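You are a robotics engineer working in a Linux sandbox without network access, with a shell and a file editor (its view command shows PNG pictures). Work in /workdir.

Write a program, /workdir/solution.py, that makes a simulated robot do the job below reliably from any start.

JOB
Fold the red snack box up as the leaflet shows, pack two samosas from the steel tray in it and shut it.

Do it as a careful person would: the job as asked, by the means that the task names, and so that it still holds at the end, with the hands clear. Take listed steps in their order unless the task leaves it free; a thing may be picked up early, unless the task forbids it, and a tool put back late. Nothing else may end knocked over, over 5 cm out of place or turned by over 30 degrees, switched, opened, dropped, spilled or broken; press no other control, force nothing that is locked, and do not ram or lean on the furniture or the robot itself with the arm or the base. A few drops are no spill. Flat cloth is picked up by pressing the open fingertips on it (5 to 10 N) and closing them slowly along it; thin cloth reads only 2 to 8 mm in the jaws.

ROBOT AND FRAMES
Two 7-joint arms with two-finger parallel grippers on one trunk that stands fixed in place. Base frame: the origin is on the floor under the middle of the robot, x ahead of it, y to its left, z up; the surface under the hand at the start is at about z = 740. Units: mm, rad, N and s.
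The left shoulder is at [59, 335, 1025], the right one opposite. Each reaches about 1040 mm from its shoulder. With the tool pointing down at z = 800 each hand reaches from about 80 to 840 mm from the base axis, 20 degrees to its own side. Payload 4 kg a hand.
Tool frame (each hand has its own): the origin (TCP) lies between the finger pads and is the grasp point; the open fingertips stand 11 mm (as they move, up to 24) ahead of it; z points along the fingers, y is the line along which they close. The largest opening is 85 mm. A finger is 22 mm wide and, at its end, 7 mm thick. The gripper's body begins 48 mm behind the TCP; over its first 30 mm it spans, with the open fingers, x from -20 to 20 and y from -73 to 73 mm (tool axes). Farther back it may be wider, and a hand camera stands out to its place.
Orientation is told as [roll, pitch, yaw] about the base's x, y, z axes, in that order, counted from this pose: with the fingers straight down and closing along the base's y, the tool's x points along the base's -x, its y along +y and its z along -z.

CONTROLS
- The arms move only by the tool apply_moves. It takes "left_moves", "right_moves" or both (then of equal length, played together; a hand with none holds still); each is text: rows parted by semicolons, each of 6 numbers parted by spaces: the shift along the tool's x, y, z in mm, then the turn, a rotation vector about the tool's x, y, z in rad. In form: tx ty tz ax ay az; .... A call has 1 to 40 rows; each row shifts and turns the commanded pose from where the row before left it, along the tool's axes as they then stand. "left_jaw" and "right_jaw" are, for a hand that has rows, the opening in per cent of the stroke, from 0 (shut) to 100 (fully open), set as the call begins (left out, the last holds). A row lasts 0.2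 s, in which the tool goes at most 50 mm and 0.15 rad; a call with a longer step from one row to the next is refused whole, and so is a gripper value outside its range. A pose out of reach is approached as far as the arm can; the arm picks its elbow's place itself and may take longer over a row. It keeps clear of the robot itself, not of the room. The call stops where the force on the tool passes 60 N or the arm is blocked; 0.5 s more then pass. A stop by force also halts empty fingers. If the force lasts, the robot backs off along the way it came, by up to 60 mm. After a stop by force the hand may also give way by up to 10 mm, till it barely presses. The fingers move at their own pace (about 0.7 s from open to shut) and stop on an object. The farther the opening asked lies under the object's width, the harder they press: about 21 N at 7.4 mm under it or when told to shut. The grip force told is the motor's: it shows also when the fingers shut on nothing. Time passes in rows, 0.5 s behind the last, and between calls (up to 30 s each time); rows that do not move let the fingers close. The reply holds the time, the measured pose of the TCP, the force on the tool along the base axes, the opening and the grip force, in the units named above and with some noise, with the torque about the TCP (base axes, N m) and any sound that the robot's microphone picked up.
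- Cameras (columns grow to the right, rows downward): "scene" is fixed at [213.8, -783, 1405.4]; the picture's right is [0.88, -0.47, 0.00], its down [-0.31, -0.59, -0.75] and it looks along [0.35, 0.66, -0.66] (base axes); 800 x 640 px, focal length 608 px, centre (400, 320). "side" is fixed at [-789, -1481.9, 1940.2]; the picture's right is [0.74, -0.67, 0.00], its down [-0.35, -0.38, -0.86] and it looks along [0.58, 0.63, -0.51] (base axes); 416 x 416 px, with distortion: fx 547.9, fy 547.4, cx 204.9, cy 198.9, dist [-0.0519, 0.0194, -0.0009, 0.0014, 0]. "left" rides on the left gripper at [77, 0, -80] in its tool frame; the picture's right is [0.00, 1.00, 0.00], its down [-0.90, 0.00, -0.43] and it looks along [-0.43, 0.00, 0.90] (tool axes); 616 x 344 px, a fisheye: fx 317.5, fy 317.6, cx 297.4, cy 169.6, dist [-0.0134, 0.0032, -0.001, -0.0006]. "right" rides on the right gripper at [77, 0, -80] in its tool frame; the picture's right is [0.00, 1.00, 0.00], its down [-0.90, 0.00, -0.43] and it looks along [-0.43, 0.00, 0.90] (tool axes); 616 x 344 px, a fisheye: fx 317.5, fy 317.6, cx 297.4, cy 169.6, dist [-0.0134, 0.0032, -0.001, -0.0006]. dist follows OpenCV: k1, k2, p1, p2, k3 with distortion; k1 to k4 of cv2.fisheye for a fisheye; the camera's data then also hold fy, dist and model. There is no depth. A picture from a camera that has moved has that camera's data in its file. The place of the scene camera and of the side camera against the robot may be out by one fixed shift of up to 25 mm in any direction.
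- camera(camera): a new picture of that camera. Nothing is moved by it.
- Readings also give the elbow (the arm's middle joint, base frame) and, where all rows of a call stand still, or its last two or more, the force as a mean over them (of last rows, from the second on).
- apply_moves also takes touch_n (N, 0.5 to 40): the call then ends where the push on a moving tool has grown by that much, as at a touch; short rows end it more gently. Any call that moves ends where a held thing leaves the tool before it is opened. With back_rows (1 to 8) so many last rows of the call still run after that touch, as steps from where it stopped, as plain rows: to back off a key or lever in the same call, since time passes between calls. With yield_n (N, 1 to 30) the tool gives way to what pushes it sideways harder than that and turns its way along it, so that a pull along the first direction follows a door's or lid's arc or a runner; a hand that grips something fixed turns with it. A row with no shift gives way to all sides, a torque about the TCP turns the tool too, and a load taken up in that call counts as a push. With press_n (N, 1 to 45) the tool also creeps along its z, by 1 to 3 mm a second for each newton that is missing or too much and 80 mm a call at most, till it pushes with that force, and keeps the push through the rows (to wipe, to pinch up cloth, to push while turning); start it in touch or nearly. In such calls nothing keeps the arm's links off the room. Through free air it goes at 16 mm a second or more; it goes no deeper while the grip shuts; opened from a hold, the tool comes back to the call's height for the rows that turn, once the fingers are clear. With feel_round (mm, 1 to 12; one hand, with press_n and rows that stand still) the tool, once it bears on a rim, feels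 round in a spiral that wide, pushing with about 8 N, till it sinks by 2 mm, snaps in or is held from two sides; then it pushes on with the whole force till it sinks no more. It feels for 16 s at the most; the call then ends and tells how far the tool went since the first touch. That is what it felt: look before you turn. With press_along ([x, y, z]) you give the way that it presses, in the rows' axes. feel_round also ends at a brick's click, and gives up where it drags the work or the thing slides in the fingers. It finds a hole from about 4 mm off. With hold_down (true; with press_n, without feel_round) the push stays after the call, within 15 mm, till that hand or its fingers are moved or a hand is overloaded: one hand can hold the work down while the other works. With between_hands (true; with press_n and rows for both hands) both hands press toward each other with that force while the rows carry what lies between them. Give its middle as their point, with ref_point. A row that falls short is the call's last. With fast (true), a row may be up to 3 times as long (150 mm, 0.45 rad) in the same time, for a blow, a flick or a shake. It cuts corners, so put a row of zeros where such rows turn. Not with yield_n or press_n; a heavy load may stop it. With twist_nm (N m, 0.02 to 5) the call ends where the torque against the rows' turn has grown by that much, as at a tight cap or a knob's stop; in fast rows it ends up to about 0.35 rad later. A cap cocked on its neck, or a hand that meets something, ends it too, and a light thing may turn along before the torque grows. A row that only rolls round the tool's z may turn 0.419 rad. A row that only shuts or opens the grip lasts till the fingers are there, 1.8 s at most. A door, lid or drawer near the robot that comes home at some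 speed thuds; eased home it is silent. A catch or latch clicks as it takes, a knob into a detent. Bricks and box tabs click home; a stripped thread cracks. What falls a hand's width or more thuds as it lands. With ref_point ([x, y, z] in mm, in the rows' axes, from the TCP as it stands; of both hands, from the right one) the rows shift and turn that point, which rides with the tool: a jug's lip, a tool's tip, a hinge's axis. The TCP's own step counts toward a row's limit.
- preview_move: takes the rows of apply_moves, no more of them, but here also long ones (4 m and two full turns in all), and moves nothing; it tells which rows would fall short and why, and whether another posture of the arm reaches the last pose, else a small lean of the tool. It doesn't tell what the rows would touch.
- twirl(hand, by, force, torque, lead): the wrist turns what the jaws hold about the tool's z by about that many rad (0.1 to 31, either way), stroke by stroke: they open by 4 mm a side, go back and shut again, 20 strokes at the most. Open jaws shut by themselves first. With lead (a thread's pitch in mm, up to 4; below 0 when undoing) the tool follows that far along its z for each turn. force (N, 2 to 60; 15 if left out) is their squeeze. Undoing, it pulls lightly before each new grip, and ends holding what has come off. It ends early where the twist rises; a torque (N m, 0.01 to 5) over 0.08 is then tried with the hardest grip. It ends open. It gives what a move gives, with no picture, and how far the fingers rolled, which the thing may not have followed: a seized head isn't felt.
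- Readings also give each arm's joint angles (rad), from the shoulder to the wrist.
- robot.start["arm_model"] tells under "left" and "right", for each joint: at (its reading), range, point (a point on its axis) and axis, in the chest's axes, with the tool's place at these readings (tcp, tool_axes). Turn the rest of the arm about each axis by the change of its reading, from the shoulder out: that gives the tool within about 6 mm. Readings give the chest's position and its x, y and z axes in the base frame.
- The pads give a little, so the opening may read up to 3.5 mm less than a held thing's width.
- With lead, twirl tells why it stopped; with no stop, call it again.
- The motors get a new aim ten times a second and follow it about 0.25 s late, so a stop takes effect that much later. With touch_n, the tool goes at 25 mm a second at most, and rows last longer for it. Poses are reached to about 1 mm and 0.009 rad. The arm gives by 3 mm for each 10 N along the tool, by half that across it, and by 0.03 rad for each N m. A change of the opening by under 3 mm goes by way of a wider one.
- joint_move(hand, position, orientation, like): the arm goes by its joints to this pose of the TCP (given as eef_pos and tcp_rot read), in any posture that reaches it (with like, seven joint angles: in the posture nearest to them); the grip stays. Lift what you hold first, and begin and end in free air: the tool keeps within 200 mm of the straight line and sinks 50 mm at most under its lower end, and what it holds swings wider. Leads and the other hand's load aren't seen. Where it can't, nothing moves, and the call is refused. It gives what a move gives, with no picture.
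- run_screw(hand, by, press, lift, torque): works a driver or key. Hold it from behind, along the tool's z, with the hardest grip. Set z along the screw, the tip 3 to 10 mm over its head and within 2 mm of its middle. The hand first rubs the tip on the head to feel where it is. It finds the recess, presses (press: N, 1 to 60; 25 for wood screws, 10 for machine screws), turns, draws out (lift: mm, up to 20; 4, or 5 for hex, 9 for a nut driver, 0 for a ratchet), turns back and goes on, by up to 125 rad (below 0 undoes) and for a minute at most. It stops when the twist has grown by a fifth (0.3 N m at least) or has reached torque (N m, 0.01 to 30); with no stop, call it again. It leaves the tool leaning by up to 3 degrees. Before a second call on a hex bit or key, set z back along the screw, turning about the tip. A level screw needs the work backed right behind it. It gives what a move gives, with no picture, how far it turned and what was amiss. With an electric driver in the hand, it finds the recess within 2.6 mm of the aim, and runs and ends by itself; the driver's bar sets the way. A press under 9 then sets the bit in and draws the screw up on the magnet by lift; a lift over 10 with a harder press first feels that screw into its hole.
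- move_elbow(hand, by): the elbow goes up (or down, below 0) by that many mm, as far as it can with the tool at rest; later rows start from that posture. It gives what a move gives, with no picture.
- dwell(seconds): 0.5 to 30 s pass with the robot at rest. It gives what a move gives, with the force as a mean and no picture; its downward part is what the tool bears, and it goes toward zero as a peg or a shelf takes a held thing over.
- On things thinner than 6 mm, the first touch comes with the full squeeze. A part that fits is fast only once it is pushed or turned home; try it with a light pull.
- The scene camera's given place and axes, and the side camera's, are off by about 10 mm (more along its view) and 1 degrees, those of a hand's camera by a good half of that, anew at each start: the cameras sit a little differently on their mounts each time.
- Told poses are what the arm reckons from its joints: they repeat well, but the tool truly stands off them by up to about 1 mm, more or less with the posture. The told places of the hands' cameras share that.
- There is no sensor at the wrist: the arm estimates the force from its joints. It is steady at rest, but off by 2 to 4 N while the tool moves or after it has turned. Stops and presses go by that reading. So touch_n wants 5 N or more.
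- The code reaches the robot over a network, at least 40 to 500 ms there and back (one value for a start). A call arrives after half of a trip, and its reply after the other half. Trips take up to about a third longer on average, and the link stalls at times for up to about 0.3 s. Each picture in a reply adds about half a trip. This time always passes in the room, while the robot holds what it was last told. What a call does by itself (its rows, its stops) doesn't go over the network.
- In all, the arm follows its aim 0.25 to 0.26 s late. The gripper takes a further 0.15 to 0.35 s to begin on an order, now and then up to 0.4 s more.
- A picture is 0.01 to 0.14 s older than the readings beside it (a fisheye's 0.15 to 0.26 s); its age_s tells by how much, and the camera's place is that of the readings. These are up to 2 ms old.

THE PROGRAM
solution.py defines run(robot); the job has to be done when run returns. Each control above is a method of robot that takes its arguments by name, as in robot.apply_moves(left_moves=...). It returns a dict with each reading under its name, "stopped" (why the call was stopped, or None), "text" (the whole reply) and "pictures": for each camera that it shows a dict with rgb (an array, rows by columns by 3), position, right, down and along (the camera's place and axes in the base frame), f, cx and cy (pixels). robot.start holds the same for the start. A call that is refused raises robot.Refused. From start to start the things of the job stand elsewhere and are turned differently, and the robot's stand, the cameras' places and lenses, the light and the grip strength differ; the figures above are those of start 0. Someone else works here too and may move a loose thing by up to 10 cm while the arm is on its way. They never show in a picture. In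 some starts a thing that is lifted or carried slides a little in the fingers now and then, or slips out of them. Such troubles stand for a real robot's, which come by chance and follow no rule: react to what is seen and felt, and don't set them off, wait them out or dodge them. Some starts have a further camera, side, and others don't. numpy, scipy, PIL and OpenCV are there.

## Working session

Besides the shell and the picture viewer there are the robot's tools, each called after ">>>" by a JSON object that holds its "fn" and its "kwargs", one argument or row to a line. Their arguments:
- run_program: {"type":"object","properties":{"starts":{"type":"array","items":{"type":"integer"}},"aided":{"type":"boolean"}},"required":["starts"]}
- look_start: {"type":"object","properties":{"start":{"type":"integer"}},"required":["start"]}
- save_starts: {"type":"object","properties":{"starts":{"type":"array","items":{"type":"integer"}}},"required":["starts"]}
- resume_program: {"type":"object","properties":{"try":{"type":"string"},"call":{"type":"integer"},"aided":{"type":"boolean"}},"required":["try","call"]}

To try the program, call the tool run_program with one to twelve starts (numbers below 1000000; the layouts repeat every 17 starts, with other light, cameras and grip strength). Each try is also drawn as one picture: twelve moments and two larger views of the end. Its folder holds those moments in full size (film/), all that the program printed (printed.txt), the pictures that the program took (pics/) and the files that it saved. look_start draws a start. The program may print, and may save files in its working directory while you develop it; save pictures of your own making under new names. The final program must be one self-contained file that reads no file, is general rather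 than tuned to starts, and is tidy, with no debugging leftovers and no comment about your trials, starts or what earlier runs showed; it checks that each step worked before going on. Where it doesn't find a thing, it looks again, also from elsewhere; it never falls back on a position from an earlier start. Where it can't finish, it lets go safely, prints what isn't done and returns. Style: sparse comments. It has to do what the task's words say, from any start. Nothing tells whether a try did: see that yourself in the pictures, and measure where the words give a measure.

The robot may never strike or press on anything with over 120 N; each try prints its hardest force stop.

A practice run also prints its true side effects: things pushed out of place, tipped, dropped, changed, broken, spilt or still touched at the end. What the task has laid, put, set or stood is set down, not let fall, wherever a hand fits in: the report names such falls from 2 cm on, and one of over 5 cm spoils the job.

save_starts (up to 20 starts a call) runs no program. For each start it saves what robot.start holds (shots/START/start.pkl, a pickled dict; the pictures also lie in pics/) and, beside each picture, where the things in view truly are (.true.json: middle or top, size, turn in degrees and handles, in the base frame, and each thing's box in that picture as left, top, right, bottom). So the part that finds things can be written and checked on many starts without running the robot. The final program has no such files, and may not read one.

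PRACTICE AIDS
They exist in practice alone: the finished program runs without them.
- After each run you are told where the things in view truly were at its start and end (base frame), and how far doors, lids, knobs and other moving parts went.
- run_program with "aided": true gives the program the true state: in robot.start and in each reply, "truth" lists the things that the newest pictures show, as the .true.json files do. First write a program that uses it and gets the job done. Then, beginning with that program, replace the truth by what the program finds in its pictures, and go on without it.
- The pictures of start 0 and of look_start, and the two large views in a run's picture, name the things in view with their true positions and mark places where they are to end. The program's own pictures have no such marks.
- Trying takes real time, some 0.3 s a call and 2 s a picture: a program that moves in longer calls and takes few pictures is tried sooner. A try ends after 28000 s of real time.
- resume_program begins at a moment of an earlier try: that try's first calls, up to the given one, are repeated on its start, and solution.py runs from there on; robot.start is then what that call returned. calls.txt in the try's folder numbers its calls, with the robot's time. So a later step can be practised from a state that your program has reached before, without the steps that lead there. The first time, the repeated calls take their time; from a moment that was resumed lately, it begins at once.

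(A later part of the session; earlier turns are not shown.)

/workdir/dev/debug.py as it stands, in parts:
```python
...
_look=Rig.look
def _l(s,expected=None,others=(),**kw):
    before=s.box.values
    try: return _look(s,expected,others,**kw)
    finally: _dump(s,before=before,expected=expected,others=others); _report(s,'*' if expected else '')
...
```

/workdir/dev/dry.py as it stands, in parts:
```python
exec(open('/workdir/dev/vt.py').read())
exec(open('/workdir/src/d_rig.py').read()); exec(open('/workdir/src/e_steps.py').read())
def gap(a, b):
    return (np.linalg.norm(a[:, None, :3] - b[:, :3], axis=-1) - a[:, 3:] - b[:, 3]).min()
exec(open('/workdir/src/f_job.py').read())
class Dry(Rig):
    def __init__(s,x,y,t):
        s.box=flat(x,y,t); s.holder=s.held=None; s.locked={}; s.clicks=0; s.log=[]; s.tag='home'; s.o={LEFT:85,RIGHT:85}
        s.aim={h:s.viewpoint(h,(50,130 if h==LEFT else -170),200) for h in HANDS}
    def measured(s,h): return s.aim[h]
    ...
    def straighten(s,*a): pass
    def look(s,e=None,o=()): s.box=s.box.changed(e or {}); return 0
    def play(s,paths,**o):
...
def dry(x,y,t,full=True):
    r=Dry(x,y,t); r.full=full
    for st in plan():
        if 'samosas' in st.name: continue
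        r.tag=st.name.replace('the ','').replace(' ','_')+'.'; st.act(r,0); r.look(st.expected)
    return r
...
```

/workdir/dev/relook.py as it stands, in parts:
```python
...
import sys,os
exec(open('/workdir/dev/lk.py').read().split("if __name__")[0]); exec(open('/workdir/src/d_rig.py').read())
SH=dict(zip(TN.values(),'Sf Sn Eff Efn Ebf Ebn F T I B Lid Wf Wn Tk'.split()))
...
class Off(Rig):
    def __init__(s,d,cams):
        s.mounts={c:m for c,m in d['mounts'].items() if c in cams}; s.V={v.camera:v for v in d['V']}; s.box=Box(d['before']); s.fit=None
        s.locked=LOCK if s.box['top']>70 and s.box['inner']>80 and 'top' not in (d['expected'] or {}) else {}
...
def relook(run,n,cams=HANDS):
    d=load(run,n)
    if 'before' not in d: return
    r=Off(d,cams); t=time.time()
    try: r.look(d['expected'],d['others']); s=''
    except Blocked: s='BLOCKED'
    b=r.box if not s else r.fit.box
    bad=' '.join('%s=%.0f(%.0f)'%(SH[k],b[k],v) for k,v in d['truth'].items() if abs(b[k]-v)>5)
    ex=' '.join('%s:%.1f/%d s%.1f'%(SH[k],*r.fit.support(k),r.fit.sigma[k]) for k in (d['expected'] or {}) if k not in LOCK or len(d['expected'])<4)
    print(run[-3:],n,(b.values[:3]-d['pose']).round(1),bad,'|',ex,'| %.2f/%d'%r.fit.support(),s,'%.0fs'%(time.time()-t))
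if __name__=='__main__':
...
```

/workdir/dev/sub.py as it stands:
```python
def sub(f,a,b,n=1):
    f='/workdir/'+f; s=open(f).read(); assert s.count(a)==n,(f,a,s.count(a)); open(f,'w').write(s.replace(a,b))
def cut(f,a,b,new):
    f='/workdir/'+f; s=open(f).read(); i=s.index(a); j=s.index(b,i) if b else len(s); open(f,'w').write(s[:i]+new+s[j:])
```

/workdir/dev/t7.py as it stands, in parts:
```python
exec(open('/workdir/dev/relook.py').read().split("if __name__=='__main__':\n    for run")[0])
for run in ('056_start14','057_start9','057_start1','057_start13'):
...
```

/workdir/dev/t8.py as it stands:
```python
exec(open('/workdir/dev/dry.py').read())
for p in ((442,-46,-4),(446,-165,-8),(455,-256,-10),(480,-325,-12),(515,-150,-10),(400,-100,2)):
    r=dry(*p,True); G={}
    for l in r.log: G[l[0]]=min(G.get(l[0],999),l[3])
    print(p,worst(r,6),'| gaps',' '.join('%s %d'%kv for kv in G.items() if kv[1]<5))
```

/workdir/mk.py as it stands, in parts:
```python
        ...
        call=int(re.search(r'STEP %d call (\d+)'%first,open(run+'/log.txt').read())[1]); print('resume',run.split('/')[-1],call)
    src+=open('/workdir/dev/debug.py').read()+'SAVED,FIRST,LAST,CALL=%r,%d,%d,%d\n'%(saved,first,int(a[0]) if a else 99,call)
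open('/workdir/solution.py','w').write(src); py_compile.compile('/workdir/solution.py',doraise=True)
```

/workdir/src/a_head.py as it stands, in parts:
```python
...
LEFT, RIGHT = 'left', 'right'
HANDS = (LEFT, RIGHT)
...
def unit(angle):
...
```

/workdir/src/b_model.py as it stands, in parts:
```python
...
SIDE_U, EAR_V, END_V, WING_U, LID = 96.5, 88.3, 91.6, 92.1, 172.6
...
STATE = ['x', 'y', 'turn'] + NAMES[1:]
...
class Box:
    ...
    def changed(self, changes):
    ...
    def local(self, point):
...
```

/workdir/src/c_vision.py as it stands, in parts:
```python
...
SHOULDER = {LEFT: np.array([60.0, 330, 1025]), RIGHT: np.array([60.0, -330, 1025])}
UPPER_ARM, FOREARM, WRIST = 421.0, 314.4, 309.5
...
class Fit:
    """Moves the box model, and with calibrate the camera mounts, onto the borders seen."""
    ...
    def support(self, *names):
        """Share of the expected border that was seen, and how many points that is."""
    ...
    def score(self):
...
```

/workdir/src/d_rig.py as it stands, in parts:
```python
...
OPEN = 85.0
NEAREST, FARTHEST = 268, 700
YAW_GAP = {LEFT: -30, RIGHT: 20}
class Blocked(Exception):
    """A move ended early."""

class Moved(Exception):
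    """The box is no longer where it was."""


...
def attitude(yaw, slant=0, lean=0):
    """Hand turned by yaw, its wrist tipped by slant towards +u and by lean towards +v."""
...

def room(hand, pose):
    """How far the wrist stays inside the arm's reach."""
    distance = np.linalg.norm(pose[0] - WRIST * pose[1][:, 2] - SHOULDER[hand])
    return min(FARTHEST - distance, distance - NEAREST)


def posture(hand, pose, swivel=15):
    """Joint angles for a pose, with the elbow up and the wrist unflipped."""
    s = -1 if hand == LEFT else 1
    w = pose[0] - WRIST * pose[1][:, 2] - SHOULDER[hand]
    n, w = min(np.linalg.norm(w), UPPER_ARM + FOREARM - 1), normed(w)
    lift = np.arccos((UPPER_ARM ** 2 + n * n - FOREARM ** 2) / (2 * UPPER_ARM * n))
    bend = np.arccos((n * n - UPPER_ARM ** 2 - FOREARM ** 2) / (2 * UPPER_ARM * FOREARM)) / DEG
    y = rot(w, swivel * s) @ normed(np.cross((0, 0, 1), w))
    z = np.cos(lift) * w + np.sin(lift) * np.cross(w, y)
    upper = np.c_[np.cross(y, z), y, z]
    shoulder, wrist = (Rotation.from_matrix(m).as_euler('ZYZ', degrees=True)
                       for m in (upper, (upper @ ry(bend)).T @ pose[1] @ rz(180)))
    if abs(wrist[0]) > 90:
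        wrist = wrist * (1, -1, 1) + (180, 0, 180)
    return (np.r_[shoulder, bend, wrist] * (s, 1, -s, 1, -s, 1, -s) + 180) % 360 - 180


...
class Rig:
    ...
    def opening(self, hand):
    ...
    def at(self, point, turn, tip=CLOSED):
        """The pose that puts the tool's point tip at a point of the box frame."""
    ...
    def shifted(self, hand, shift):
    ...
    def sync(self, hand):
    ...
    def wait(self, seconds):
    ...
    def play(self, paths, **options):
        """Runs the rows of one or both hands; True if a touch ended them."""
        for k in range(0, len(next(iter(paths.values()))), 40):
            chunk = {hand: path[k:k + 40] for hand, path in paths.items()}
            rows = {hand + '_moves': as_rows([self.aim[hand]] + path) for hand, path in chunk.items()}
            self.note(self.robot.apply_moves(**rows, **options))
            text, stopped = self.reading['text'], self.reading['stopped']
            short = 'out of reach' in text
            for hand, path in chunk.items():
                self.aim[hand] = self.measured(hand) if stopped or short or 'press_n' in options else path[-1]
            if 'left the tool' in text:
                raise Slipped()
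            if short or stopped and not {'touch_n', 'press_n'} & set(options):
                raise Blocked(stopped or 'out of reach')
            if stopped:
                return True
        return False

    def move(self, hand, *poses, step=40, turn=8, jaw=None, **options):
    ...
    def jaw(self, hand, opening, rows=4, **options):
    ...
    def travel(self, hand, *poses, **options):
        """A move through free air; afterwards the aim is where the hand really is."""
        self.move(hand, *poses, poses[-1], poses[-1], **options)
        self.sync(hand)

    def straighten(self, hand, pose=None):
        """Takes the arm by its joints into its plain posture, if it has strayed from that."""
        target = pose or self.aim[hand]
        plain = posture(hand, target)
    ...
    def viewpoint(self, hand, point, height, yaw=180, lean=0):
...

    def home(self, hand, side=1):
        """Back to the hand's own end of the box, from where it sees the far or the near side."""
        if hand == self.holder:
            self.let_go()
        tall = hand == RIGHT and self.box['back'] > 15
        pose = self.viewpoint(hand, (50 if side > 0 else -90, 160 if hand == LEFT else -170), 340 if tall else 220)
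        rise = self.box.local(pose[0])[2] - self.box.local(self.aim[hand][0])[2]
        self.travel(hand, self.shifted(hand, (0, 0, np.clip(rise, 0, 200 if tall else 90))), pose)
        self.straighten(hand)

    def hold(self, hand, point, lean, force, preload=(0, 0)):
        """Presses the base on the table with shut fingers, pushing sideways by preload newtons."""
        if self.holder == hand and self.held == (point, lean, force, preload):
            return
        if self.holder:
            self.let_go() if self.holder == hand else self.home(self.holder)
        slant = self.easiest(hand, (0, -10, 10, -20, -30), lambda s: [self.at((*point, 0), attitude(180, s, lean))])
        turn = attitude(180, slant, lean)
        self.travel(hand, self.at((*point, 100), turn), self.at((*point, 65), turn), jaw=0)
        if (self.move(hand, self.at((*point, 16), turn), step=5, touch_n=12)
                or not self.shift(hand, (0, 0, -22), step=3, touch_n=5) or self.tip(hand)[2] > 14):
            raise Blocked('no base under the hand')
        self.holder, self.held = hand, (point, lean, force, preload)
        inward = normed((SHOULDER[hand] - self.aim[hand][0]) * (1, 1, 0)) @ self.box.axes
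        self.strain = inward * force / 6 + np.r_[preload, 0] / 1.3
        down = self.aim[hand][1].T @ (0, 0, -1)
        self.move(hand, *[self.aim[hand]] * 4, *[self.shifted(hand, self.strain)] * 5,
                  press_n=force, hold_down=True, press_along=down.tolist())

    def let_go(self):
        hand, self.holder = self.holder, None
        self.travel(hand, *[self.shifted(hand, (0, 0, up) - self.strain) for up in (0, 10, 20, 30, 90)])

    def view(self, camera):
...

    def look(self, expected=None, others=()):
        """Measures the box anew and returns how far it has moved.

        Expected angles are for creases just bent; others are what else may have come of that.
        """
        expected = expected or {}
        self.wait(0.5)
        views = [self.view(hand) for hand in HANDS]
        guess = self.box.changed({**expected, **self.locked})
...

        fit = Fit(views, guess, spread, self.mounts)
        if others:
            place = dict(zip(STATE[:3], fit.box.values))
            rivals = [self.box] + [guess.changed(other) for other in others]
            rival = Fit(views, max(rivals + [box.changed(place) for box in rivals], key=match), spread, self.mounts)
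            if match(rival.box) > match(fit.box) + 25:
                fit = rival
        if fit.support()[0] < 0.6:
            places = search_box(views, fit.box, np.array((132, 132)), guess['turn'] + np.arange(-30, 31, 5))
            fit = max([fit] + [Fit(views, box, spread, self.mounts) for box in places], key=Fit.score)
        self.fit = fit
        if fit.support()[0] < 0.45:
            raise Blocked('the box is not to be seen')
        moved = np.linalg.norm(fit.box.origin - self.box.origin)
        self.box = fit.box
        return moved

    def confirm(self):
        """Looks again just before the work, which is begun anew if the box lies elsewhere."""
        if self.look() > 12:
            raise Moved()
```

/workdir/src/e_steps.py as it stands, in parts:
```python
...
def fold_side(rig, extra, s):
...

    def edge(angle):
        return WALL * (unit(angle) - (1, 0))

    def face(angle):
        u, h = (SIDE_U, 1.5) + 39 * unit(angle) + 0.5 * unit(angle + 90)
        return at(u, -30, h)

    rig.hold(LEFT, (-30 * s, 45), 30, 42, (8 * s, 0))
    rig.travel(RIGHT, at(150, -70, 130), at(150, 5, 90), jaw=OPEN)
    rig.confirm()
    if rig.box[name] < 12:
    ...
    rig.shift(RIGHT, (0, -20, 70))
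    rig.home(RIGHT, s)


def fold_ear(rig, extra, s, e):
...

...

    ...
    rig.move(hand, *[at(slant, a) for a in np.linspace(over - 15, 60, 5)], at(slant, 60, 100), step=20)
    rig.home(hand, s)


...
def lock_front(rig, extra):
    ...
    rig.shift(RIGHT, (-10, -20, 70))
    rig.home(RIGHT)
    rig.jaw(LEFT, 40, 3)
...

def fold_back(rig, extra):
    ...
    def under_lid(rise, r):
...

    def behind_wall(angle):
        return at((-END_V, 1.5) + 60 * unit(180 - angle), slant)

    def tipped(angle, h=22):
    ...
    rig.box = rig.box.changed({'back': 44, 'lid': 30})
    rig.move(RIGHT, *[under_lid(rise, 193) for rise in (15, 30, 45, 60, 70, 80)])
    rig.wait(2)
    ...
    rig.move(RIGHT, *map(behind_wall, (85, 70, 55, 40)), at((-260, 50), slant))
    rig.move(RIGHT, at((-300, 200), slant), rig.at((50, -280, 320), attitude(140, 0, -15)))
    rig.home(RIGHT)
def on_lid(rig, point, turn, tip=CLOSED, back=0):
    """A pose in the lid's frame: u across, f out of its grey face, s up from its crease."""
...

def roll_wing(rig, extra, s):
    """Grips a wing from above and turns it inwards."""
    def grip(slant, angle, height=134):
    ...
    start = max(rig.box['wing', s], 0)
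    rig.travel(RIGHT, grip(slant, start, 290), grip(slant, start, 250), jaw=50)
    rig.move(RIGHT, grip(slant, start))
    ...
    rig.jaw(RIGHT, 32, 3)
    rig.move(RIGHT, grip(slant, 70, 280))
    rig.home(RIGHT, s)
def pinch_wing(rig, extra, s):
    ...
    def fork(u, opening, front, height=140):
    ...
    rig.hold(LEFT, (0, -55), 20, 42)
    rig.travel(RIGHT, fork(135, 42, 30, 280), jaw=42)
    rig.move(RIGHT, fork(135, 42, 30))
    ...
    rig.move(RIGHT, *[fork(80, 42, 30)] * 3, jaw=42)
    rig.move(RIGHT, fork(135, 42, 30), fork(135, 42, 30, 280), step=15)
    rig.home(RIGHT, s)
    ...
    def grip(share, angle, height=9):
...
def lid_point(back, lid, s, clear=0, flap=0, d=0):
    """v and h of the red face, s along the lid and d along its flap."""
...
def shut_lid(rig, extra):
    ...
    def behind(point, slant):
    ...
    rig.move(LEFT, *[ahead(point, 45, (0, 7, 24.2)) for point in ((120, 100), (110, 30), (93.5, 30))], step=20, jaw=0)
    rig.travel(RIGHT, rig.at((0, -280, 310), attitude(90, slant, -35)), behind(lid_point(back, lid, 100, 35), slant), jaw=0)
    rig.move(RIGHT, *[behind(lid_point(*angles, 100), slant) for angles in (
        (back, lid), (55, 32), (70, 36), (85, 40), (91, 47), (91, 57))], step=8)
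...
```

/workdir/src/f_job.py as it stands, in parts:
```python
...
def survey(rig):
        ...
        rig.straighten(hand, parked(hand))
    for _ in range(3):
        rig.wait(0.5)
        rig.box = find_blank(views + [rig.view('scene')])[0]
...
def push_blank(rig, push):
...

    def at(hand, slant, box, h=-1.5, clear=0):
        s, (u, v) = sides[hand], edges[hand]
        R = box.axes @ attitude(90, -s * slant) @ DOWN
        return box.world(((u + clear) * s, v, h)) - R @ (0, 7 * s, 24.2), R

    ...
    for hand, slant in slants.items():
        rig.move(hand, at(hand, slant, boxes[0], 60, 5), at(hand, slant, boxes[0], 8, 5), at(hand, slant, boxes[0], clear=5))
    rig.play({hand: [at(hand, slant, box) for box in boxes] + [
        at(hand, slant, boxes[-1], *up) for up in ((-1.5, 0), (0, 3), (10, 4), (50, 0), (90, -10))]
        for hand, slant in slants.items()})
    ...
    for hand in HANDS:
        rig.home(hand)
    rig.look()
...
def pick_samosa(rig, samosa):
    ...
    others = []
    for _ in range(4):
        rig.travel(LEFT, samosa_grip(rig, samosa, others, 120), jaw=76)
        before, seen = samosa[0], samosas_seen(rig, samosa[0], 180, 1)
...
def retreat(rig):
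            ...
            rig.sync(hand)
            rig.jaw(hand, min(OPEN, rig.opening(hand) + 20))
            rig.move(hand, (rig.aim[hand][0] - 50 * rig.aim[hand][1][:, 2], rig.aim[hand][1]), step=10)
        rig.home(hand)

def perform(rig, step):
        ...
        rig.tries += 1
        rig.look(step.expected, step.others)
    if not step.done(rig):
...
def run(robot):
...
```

```bash
cd /workdir && cat > /tmp/e3.py <<'EOF'
exec(open('/workdir/dev/sub.py').read())
E='src/e_steps.py'; D='src/d_rig.py'; F='src/f_job.py'; C='src/c_vision.py'
cut(D,"    def look(self","        if fit.support()[0] < 0.6:",'''    def look(self, expected=None, others=(), views=()):
        """Measures the box anew and returns how far it has moved.

        Expected angles are for creases just bent; others are what else may have come of that.
        """
        expected = expected or {}
        self.wait(0.5)
        views = [*views, *map(self.view, HANDS)]
        guess = self.box.changed({**expected, **self.locked})
        spread = [10, 10, 4] + [0.05 if k in self.locked else 12 if k in expected else 4 if abs(guess[k]) > 3 else 1
                                for k in STATE[3:]]

        def match(box):
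            return sum(view.match(box) for view in views)

        def worth(fit):
            surprise = max(abs(fit.box[k] - angle) for k, angle in expected.items())
            return match(fit.box) + 2 * fit.score() - min(surprise, 25)

        fit = Fit(views, guess, spread, self.mounts)
        if others:
            place = dict(zip(STATE[:3], fit.box.values))
            rivals = [self.box] + [guess.changed(other) for other in others]
            rivals = [max(box, box.changed(place), key=match) for box in rivals]
            fit = max([fit] + [Fit(views, box, spread, self.mounts) for box in sorted(rivals, key=match)[-3:]], key=worth)
''')
sub(D,'''    def confirm(self):''','''    def inspect(self, expected, others):
        """Like look, but each free hand looks from two places."""
        self.wait(0.5)
        free = [hand for hand in HANDS if hand != self.holder]
        views = [self.view(hand) for hand in free]
        for hand in free:
            self.travel(hand, self.lookout(hand, endwise=True))
        self.look(expected, others, views)

    def confirm(self):''')
cut(D,"    def home(self","    def hold(",'''    def lookout(self, hand, endwise=False):
        """A pose at the hand's own end of the box, with the camera looking across the box or along it."""
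        u, v, yaw = {LEFT: ((50, 160, 180), (-40, 130, 250)), RIGHT: ((50, -170, 180), (-40, -190, 100))}[hand][endwise]
        return self.viewpoint(hand, (u, v), 340 if hand == RIGHT and self.box['back'] > 15 else 220, yaw)

    def home(self, hand):
        if hand == self.holder:
            self.let_go()
        pose = self.lookout(hand)
        top, now = (self.box.local(p[0])[2] for p in (pose, self.aim[hand]))
        self.travel(hand, self.shifted(hand, (0, 0, np.clip(top - now, 0, top - 130))), pose)
        self.straighten(hand)

''')
cut(D,"        self.strain = inward","    def let_go",'''        down = self.aim[hand][1].T @ (0, 0, -1)
        for share in (1, 0.8, 0.6):
            self.strain = share * (inward * force / 6 + np.r_[preload, 0] / 1.3)
            if not self.move(hand, *[self.aim[hand]] * 4, *[self.shifted(hand, self.strain)] * 5,
                             press_n=share * force, hold_down=True, press_along=down.tolist()):
                break

''')
cut(D,"def room(","def posture",'''def room(hand, pose):
    """How far the wrist stays inside the arm's reach, and short of the end of its bend."""
    distance = np.linalg.norm(pose[0] - WRIST * pose[1][:, 2] - SHOULDER[hand])
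    return min(FARTHEST - distance, distance - NEAREST, 3 * (WRIST_BEND - abs(posture(hand, pose)[5])))


''')
sub(D,"NEAREST, FARTHEST = 268, 700","NEAREST, FARTHEST, WRIST_BEND = 268, 700, 108")
sub(D,'''class Moved(''','''class OutOfReach(Blocked):
    """The arm fell short of a row."""


class Moved(''')
sub(D,"""            if short or stopped and not {'touch_n', 'press_n'} & set(options):
                raise Blocked(stopped or 'out of reach')
""","""            if short:
                raise OutOfReach('a place is out of reach')
            if stopped and not {'touch_n', 'press_n'} & set(options):
                raise Blocked(stopped)
""")
sub(D,"""        self.move(hand, *poses, poses[-1], poses[-1], **options)
        self.sync(hand)
""","""        try:
            self.move(hand, *poses, poses[-1], poses[-1], **options)
        except OutOfReach:
            self.straighten(hand, poses[-1])
        self.sync(hand)
""")
sub(E,"rig.home(RIGHT, s)","rig.home(RIGHT)",3)
sub(E,"rig.home(hand, s)","rig.home(hand)")
sub(F,"rig.look(step.expected, step.others)","rig.inspect(step.expected, step.others)")
sub(F,"""            rig.jaw(hand, min(OPEN, rig.opening(hand) + 20))
            rig.move(hand, (rig.aim[hand][0] - 50 * rig.aim[hand][1][:, 2], rig.aim[hand][1]), step=10)
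""","""            with suppress(OutOfReach):
                rig.jaw(hand, min(OPEN, rig.opening(hand) + 20))
                rig.move(hand, (rig.aim[hand][0] - 50 * rig.aim[hand][1][:, 2], rig.aim[hand][1]), step=10)
""")
sub('dev/debug.py',"""def _l(s,expected=None,others=(),**kw):
    before=s.box.values
    try: return _look(s,expected,others,**kw)""","""def _l(s,expected=None,others=(),views=()):
    before=s.box.values
    try: return _look(s,expected,others,views)""")
s=open('/workdir/dev/relook.py').read()
s=s.replace("s.V={v.camera:v for v in d['V']};","s.V={v.camera:v for v in d['V']}; s.extra=[v for v in d['V'] if v is not s.V[v.camera]];").replace("r.look(d['expected'],d['others'])","r.look(d['expected'],d['others'],r.extra)")
s=s.replace("if abs(b[k]-v)>5)","if abs(b[k]-v)>6 and k not in ('top','inner'))")
s=s.replace("    print(run[-3:],n,","    e=b.values[:3]-d['pose']\n    if bad or s or np.abs(e).max()>3 or os.environ.get('ALL'): print(run[-7:],n,")
open('/workdir/dev/relook.py','w').write(s)
EOF
python3 /tmp/e3.py; time (python3 dev/relook.py 058_start5 058_start8 058_start10 058_start9 & python3 dev/relook.py 058_start1 058_start13 ; wait)
```

```text
_start1 67 [ 0.5 -3.5 -0.7]  | Sn:0.9/30 s0.9 | 0.93/234  1s
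_start1 109 [-0.9 -3.2 -0.7]  |  | 0.84/142  0s
_start1 116 [-0.1 -3.2 -0.6]  | Ebn:0.5/17 s1.3 | 0.88/204  1s
_start1 271 [ 0.9  1.2 -1.2] Wf=91(122) | Wf:1.0/56 s0.8 | 0.88/189  1s
start13 216 [ 0.2 -1.4 -0.1] Tk=0(-46) | B:1.0/21 s1.5 Lid:0.4/4 s1.4 | 0.82/304  2s
start13 232 [ 0.5 -0.9 -0.2] Tk=0(-70) | B:1.0/28 s1.7 Lid:1.0/5 s2.0 | 0.76/138  2s
start13 245 [ 0.2 -1.3 -0. ] Tk=0(-55) | B:1.0/24 s1.5 Lid:0.8/8 s1.4 | 0.78/326  2s
_start5 92 [ 0.7 -0.  -0.3] Sf=0(81) |  | 0.64/118  0s
_start5 109 [1.  0.3 0. ] Sf=0(84) |  | 0.64/118  0s
_start5 122 [ 1.2 -0.7 -0.3] Ebf=0(-7) Eff=0(-7) | Sf:0.0/0 s12.0 | 0.89/208  1s
_start8 70 [-2.6  0.2  0.4] Sn=35(1) |  | 0.72/156  0s
_start8 84 [-3.6  0.4  0.6] Sn=38(0) |  | 0.71/155  0s
start10 61 [-1.1 -3.   0.2]  |  | 0.97/189  0s
start10 219 [-2.2 -2.7  0.4] Sn=82(89) |  | 0.89/433  1s
start10 362 [-1.9 -0.1  0.5] Tk=25(53) |  | 0.72/167  0s
start10 427 [-1.4 -1.   0.7] B=94(3) Lid=64(19) Tk=55(65) | B:0.2/1 s2.8 Lid:0.0/0 s12.0 | 0.24/44 BLOCKED 1s
start10 445 [-1.7 -0.9  0.7] B=92(1) Lid=64(6) | B:0.1/1 s5.4 Lid:0.0/0 s12.0 | 0.30/63 BLOCKED 1s
_start9 110 [-3.1 -0.8  0.2]  |  | 0.63/130  0s
real	0m49.245s
user	1m22.845s
sys	0m4.916s
```

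```bash
cd /workdir && cat > /tmp/e4.py <<'EOF'
exec(open('/workdir/dev/sub.py').read())
E='src/e_steps.py'; D='src/d_rig.py'; F='src/f_job.py'; C='src/c_vision.py'
sub(D,"""        except OutOfReach:
            self.straighten(hand, poses[-1])
""","""        except OutOfReach:
            self.move(hand, *poses[-1:] * 3, **options)
""")
sub(D,"""        self.travel(hand, self.shifted(hand, (0, 0, np.clip(top - now, 0, top - 130))), pose)
        self.straighten(hand)
""","""        try:
            self.travel(hand, self.shifted(hand, (0, 0, np.clip(top - now, 0, top - 110))), pose)
            self.straighten(hand)
        except OutOfReach:
            self.straighten(hand, pose)
""")
sub(E,"""    def behind_wall(angle):
        return at((-END_V, 1.5) + 60 * unit(180 - angle), slant)
""","""    def behind(angle, r=60):
        return at((-END_V, 1.5) + r * unit(180 - angle), slant)
""")
cut(E,"    rig.move(RIGHT, *[under_lid(rise, 193)","    rig.move(RIGHT, at((-300, 200)",'''    rig.move(RIGHT, *[under_lid(rise, 193) for rise in (15, 30, 45, 60, 75, 90, 103)])
    rig.move(RIGHT, behind(80), behind(88), behind(95), step=20)
    rig.wait(3)
    rig.move(RIGHT, *map(behind, (85, 70, 55, 40)), at((-185, 15), slant))
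    rig.move(RIGHT, at((-140, 15), slant), behind(28, 34), behind(43, 37), behind(58, 40), behind(78, 41),
             behind(95 + extra, 41), step=10)
    rig.wait(5)
    rig.move(RIGHT, *[behind(angle, 43) for angle in (73, 58, 43, 33)], at((-260, 50), slant))
''')
sub(E,"rig.at((50, -280, 320), attitude(140, 0, -15)))","rig.at((20, -280, 300), attitude(120, 0, -15)))")
sub(E,'''def roll_wing(''','''def over_wing(rig, s):
    return on_lid(rig, (135 * s, 0, 240), attitude(180, 0, 90 - rig.box['back'] - rig.box['lid']))


def roll_wing(''')
sub(E,"rig.travel(RIGHT, grip(slant, start, 290), grip(slant, start, 250), jaw=50)","rig.travel(RIGHT, over_wing(rig, s), grip(slant, start, 190), jaw=50)")
sub(E,"rig.move(RIGHT, grip(slant, 70, 280))","rig.move(RIGHT, grip(slant, 70, 200))")
sub(E,"rig.travel(RIGHT, fork(135, 42, 30, 280), jaw=42)","rig.travel(RIGHT, over_wing(rig, s), fork(135, 42, 30, 190), jaw=42)")
sub(E,"fork(135, 42, 30), fork(135, 42, 30, 280), step=15)","fork(135, 42, 30), fork(135, 42, 30, 190), step=15)")
sub(E,"""    rig.travel(RIGHT, rig.at((0, -280, 310), attitude(90, slant, -35)), behind(lid_point(back, lid, 100, 35), slant), jaw=0)
""","""    start, clear = lid_point(back, lid, 100, 35), lid_point(back, lid, LID)[0] - 70
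    rig.travel(RIGHT, *[behind(point, slant) for point in ((clear, 290), (clear, start[1]), start)], jaw=0)
""")
sub(E,"45), 30, 42,","45), 30, 40,")
sub(F,"def at(hand, slant, box, h=-1.5, clear=0):","def at(hand, slant, box, h=0, clear=0):")
sub(F,"(u + clear) * s, v, h))","(u + clear) * s, v, h - 1 - slant / 10))")
sub(F,"((-1.5, 0), (0, 3), (10, 4), (50, 0), (90, -10))","((0, 0), (2, 3), (14, 4), (50, 0), (90, -10))")
sub(F,"at(hand, slant, boxes[0], 8, 5)","at(hand, slant, boxes[0], 10, 5)")
sub(F,"""    for _ in range(3):
        push =""","""    for _ in range(4):
        push =""")
s=open('/workdir/dev/dry.py').read()
s=s.replace("def look(s,e=None,o=()):","def view(s,c): pass\n    def look(s,e=None,o=(),v=()):").replace("r.look(st.expected)","r.inspect(st.expected,())").replace("s.viewpoint(h,(50,130 if h==LEFT else -170),200)","s.lookout(h)")
open('/workdir/dev/dry.py','w').write(s)
EOF
python3 /tmp/e4.py; sed -i 's/for p in (.*):/for p in ((442,-46,-4),(410,-50,-5),(446,-165,-8),(448,-266,-8),(453,-320,-8),(501,-176,-4),(515,-150,-10),(480,-100,-10),(400,-100,2),(455,-140,3)):/' dev/t8.py; python3 dev/t8.py
```

```text
(442, -46, -4)  | gaps lock_front_wall. -6
(410, -50, -5) bend_near_wing.R -7 | gaps lock_front_wall. -6
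(446, -165, -8)  | gaps lock_front_wall. -17
(448, -266, -8) raise_near_side.R -1 | gaps lock_front_wall. -24
(453, -320, -8) lock_front_wall.L -14 raise_near_side.R -1 | gaps lock_front_wall. -17
(501, -176, -4)  | gaps lock_front_wall. -6
(515, -150, -10)  | gaps lock_front_wall. -6
(480, -100, -10)  | gaps lock_front_wall. -6
(400, -100, 2)  | gaps lock_front_wall. -17
(455, -140, 3) lock_front_wall.R -5 | gaps lock_front_wall. -6
```

```bash
cd /workdir && python3 - <<'EOF'
exec(open('/workdir/dev/dry.py').read())
r=Dry(501,-176,-4); r.box=r.box.changed({'back':34,'lid':35})
for hgt in (290,250,190,134):
    p=on_lid(r,(WING_U+31,0,hgt),attitude(180,14)); print(hgt,posture(RIGHT,p).round(),room(RIGHT,p))
EOF
./mk.py
```

```text
290 [-21.  57. -16.  17.  -6. 124.   6.] -46.81557644080499
250 [-22.  54. -17.  31.  -5. 113.   7.] -13.78001276951511
190 [-22.  53. -18.  44.  -5. 101.   7.] 15.822603542601655
134 [-21.  54. -18.  51.  -5.  92.   7.] 34.746470387727186
```

>>> {"fn": "run_program", "kwargs": {
  "starts": [0,2,3,4,6,7,8,9,11,12,15,16],
  "aided": true
}}

```text
start 0: the program ran to its end; ended at 755 s after 321 calls; force stops 0; side effects: none; picture: runs/060_start0/film.png
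truly, at the start (base frame, mm): red snack box middle [447.0, -165.0, 741.0], turned 172.0 degrees; samosa middle [562.0, 238.0, 753.0], turned 166.0 degrees; red snack box inside top [446.0, -167.0, 743.0], turned 172.0 degrees; samosa middle [552.0, 155.0, 753.0], turned 6.0 degrees; steel tray middle [559.0, 197.0, 745.0], turned -6.0 degrees; red snack box back wall middle [430.0, -280.0, 741.0], turned to -0.0 degrees (shut 90.0, open 0.0); red snack box left back ear middle [550.0, -297.0, 741.0], turned to 0.0 degrees (shut 90.0, open 0.0); red snack box inner wall middle [471.0, 5.0, 741.0], turned to -0.0 degrees (shut 90.0, open 0.0); red snack box left side middle [566.0, -182.0, 741.0], turned to 0.0 degrees (shut 90.0, open 0.0); red snack box lid middle [414.0, -390.0, 741.0], turned to 0.0 degrees (shut 90.0, open 0.0); red snack box left lid wing middle [524.0, -409.0, 741.0], turned to 0.0 degrees (shut 90.0, open 0.0); red snack box wall top middle [467.0, -22.0, 741.0], turned to -0.0 degrees (shut 90.0, open 0.0); red snack box right back ear middle [310.0, -262.0, 741.0], turned to 0.0 degrees (shut 90.0, open 0.0); red snack box right side middle [327.0, -148.0, 741.0], turned to 0.0 degrees (shut 90.0, open 0.0); red baby t-shirt middle [773.0, 267.0, 760.0], its own corners (two of the hem, then the upper outer ends) [[729.0, 288.0, 741.0], [761.0, 285.0, 742.0], [711.0, 298.0, 743.0], [804.0, 213.0, 741.0]], the middle of its top edge [780.0, 336.0, 742.0], 28% lying open; red snack box front wall middle [463.0, -50.0, 741.0], turned to -0.0 degrees (shut 90.0, open 0.0)
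truly, at the end (base frame, mm): red snack box middle [473.0, -178.0, 741.0], turned -180.0 degrees; samosa middle [562.0, 238.0, 753.0], turned 166.0 degrees; red snack box inside top [473.0, -179.0, 743.0], turned -180.0 degrees; samosa middle [552.0, 155.0, 753.0], turned 6.0 degrees; red snack box lid flap middle [473.0, -266.0, 967.0], turned to -1.1 degrees (shut 90.0, open 0.0); red snack box wall top middle [473.0, -89.0, 791.0], turned to 85.5 degrees (shut 90.0, open 0.0); red snack box left front ear middle [541.0, -89.0, 767.0], turned to 89.6 degrees (shut 90.0, open 0.0); red snack box front wall middle [473.0, -86.0, 766.0], turned to 89.4 degrees (shut 90.0, open 0.0); red snack box inner wall middle [473.0, -93.0, 767.0], turned to 93.6 degrees (shut 90.0, open 0.0); red snack box lid middle [474.0, -286.0, 862.0], turned to 54.4 degrees (shut 90.0, open 0.0); red snack box left lid wing middle [578.0, -271.0, 863.0], turned to 48.8 degrees (shut 90.0, open 0.0); red snack box left side middle [570.0, -177.0, 766.0], turned to 89.0 degrees (shut 90.0, open 0.0); red snack box right lid wing middle [362.0, -286.0, 865.0], turned to 0.1 degrees (shut 90.0, open 0.0); red snack box right side middle [376.0, -178.0, 766.0], turned to 89.0 degrees (shut 90.0, open 0.0); steel tray middle [559.0, 197.0, 745.0], turned -6.0 degrees; red snack box left back ear middle [543.0, -266.0, 766.0], turned to 90.1 degrees (shut 90.0, open 0.0)
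truly, parts that move: red snack box back wall turns from 90 (shut) to 0 (open) degrees: -0 at the start, -0.6 to 90.5 on the way, 49.9 at the end; red snack box left back ear turns from 90 (shut) to 0 (open) degrees: 0 at the start, -6.6 to 154.8 on the way, 90.1 at the end; red snack box inner wall turns from 90 (shut) to 0 (open) degrees: -0 at the start, -0 to 122.5 on the way, 93.6 at the end; red snack box left side turns from 90 (shut) to 0 (open) degrees: 0 at the start, 0 to 137.8 on the way, 89 at the end; red snack box lid turns from 90 (shut) to 0 (open) degrees: 0 at the start, -1.1 to 111.7 on the way, 54.4 at the end; red snack box left lid wing turns from 90 (shut) to 0 (open) degrees: 0 at the start, 0 to 88.9 on the way, 48.8 at the end; red snack box wall top turns from 90 (shut) to 0 (open) degrees: -0 at the start, -0 to 87.5 on the way, 85.5 at the end; red snack box right back ear turns from 90 (shut) to 0 (open) degrees: 0 at the start, -14 to 160.1 on the way, 93.5 at the end
retreat at 254
retry bend the far wing (3,)
retreat at 278
retry bend the far wing (6,)
retreat at 302
retreat at 315
Stopped: could not bend the far wing. Not done: bend the far wing, bend the near wing, crease the near wing, crease the far wing, bend the flap, pack two samosas, shut the lid.

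start 2: the program ran to its end; ended at 798 s after 359 calls; force stops 0; side effects: none; picture: runs/060_start2/film.png
truly, at the start (base frame, mm): red snack box middle [411.0, -70.0, 741.0], turned -162.0 degrees; samosa middle [412.0, 261.0, 753.0], turned -96.0 degrees; red snack box inside top [412.0, -72.0, 743.0], turned -162.0 degrees; samosa middle [494.0, 263.0, 753.0], turned 104.0 degrees; red baby t-shirt middle [673.0, 417.0, 760.0], its own corners (two of the hem, then the upper outer ends) [[629.0, 438.0, 741.0], [661.0, 435.0, 742.0], [611.0, 448.0, 743.0], [704.0, 363.0, 741.0]], the middle of its top edge [680.0, 486.0, 742.0], 28% lying open; red snack box left back ear middle [562.0, -142.0, 741.0], turned to 0.0 degrees (shut 90.0, open 0.0); steel tray middle [452.0, 263.0, 745.0], turned 92.0 degrees; red snack box back wall middle [448.0, -180.0, 741.0], turned to -0.0 degrees (shut 90.0, open 0.0); leaflet middle [721.0, -30.0, 873.0], turned -76.0 degrees; red snack box left side middle [526.0, -32.0, 741.0], turned to 0.0 degrees (shut 90.0, open 0.0); red snack box left lid wing middle [589.0, -254.0, 741.0], turned to 0.0 degrees (shut 90.0, open 0.0); red snack box lid middle [483.0, -286.0, 741.0], turned to 0.0 degrees (shut 90.0, open 0.0); red snack box right back ear middle [333.0, -218.0, 741.0], turned to 0.0 degrees (shut 90.0, open 0.0); red snack box left front ear middle [489.0, 79.0, 741.0], turned to -0.0 degrees (shut 90.0, open 0.0); red snack box right side middle [296.0, -108.0, 741.0], turned to 0.0 degrees (shut 90.0, open 0.0); red snack box front wall middle [374.0, 40.0, 741.0], turned to -0.0 degrees (shut 90.0, open 0.0)
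truly, at the end (base frame, mm): red snack box middle [436.0, -66.0, 741.0], turned -179.0 degrees; samosa middle [412.0, 261.0, 753.0], turned -96.0 degrees; red snack box inside top [436.0, -68.0, 743.0], turned -179.0 degrees; samosa middle [494.0, 263.0, 753.0], turned 104.0 degrees; red snack box lid flap middle [439.0, -202.0, 962.0], turned to 31.9 degrees (shut 90.0, open 0.0); red snack box wall top middle [433.0, 22.0, 791.0], turned to 83.4 degrees (shut 90.0, open 0.0); red snack box left front ear middle [501.0, 24.0, 767.0], turned to 89.6 degrees (shut 90.0, open 0.0); red snack box front wall middle [433.0, 25.0, 766.0], turned to 89.4 degrees (shut 90.0, open 0.0); red snack box inner wall middle [434.0, 18.0, 767.0], turned to 95.7 degrees (shut 90.0, open 0.0); red snack box left lid wing middle [529.0, -183.0, 862.0], turned to 96.6 degrees (shut 90.0, open 0.0); red snack box lid middle [439.0, -204.0, 858.0], turned to 47.7 degrees (shut 90.0, open 0.0); red snack box right front ear middle [366.0, 20.0, 767.0], turned to 89.6 degrees (shut 90.0, open 0.0); red snack box left side middle [533.0, -64.0, 766.0], turned to 88.9 degrees (shut 90.0, open 0.0); red snack box right lid wing middle [350.0, -188.0, 862.0], turned to 100.3 degrees (shut 90.0, open 0.0); steel tray middle [452.0, 263.0, 745.0], turned 92.0 degrees; red snack box right side middle [339.0, -69.0, 766.0], turned to 88.9 degrees (shut 90.0, open 0.0)
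truly, parts that move: red snack box left back ear turns from 90 (shut) to 0 (open) degrees: 0 at the start, -8.6 to 154.1 on the way, 89.2 at the end; red snack box back wall turns from 90 (shut) to 0 (open) degrees: -0 at the start, -2.2 to 87.8 on the way, 37.4 at the end; red snack box left side turns from 90 (shut) to 0 (open) degrees: 0 at the start, 0 to 138.7 on the way, 88.9 at the end; red snack box left lid wing turns from 90 (shut) to 0 (open) degrees: 0 at the start, 0 to 164 on the way, 96.6 at the end; red snack box lid turns from 90 (shut) to 0 (open) degrees: 0 at the start, -1.1 to 107.8 on the way, 47.7 at the end; red snack box right back ear turns from 90 (shut) to 0 (open) degrees: 0 at the start, -11.8 to 156.8 on the way, 91.7 at the end; red snack box left front ear turns from 90 (shut) to 0 (open) degrees: -0 at the start, -8.6 to 135.8 on the way, 89.6 at the end; red snack box right side turns from 90 (shut) to 0 (open) degrees: 0 at the start, 0 to 140.2 on the way, 88.9 at the end
retreat at 259
retry bend the far wing (3,)
retreat at 352
retreat at 354
Stopped: stopped in row 3 (right hand): the arm was blocked (hand on something outside); the commanded pose is now the measured one. Not done: bend the flap, pack two samosas, shut the lid.

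start 3: the program ran to its end; ended at 1052 s after 493 calls; force stops 3, the hardest at 69 N; side effects: none; picture: runs/060_start3/film.png
truly, at the start (base frame, mm): red snack box middle [495.0, -103.0, 741.0], turned 168.0 degrees; samosa middle [527.0, 289.0, 753.0], turned 133.0 degrees; red snack box inside top [494.0, -105.0, 743.0], turned 168.0 degrees; samosa middle [474.0, 226.0, 753.0], turned -27.0 degrees; red snack box back wall middle [471.0, -217.0, 741.0], turned to -0.0 degrees (shut 90.0, open 0.0); red snack box left back ear middle [589.0, -241.0, 741.0], turned to 0.0 degrees (shut 90.0, open 0.0); red snack box left side middle [613.0, -128.0, 741.0], turned to 0.0 degrees (shut 90.0, open 0.0); red snack box lid middle [448.0, -326.0, 741.0], turned to 0.0 degrees (shut 90.0, open 0.0); red snack box right back ear middle [353.0, -192.0, 741.0], turned to 0.0 degrees (shut 90.0, open 0.0); steel tray middle [502.0, 258.0, 745.0], turned -39.0 degrees; red snack box left lid wing middle [556.0, -352.0, 741.0], turned to 0.0 degrees (shut 90.0, open 0.0); red snack box right side middle [376.0, -78.0, 741.0], turned to 0.0 degrees (shut 90.0, open 0.0); red snack box right front ear middle [400.0, 36.0, 741.0], turned to -0.0 degrees (shut 90.0, open 0.0); red snack box inner wall middle [530.0, 65.0, 741.0], turned to -0.0 degrees (shut 90.0, open 0.0); red snack box right lid wing middle [339.0, -306.0, 741.0], turned to 0.0 degrees (shut 90.0, open 0.0); red snack box front wall middle [518.0, 11.0, 741.0], turned to -0.0 degrees (shut 90.0, open 0.0)
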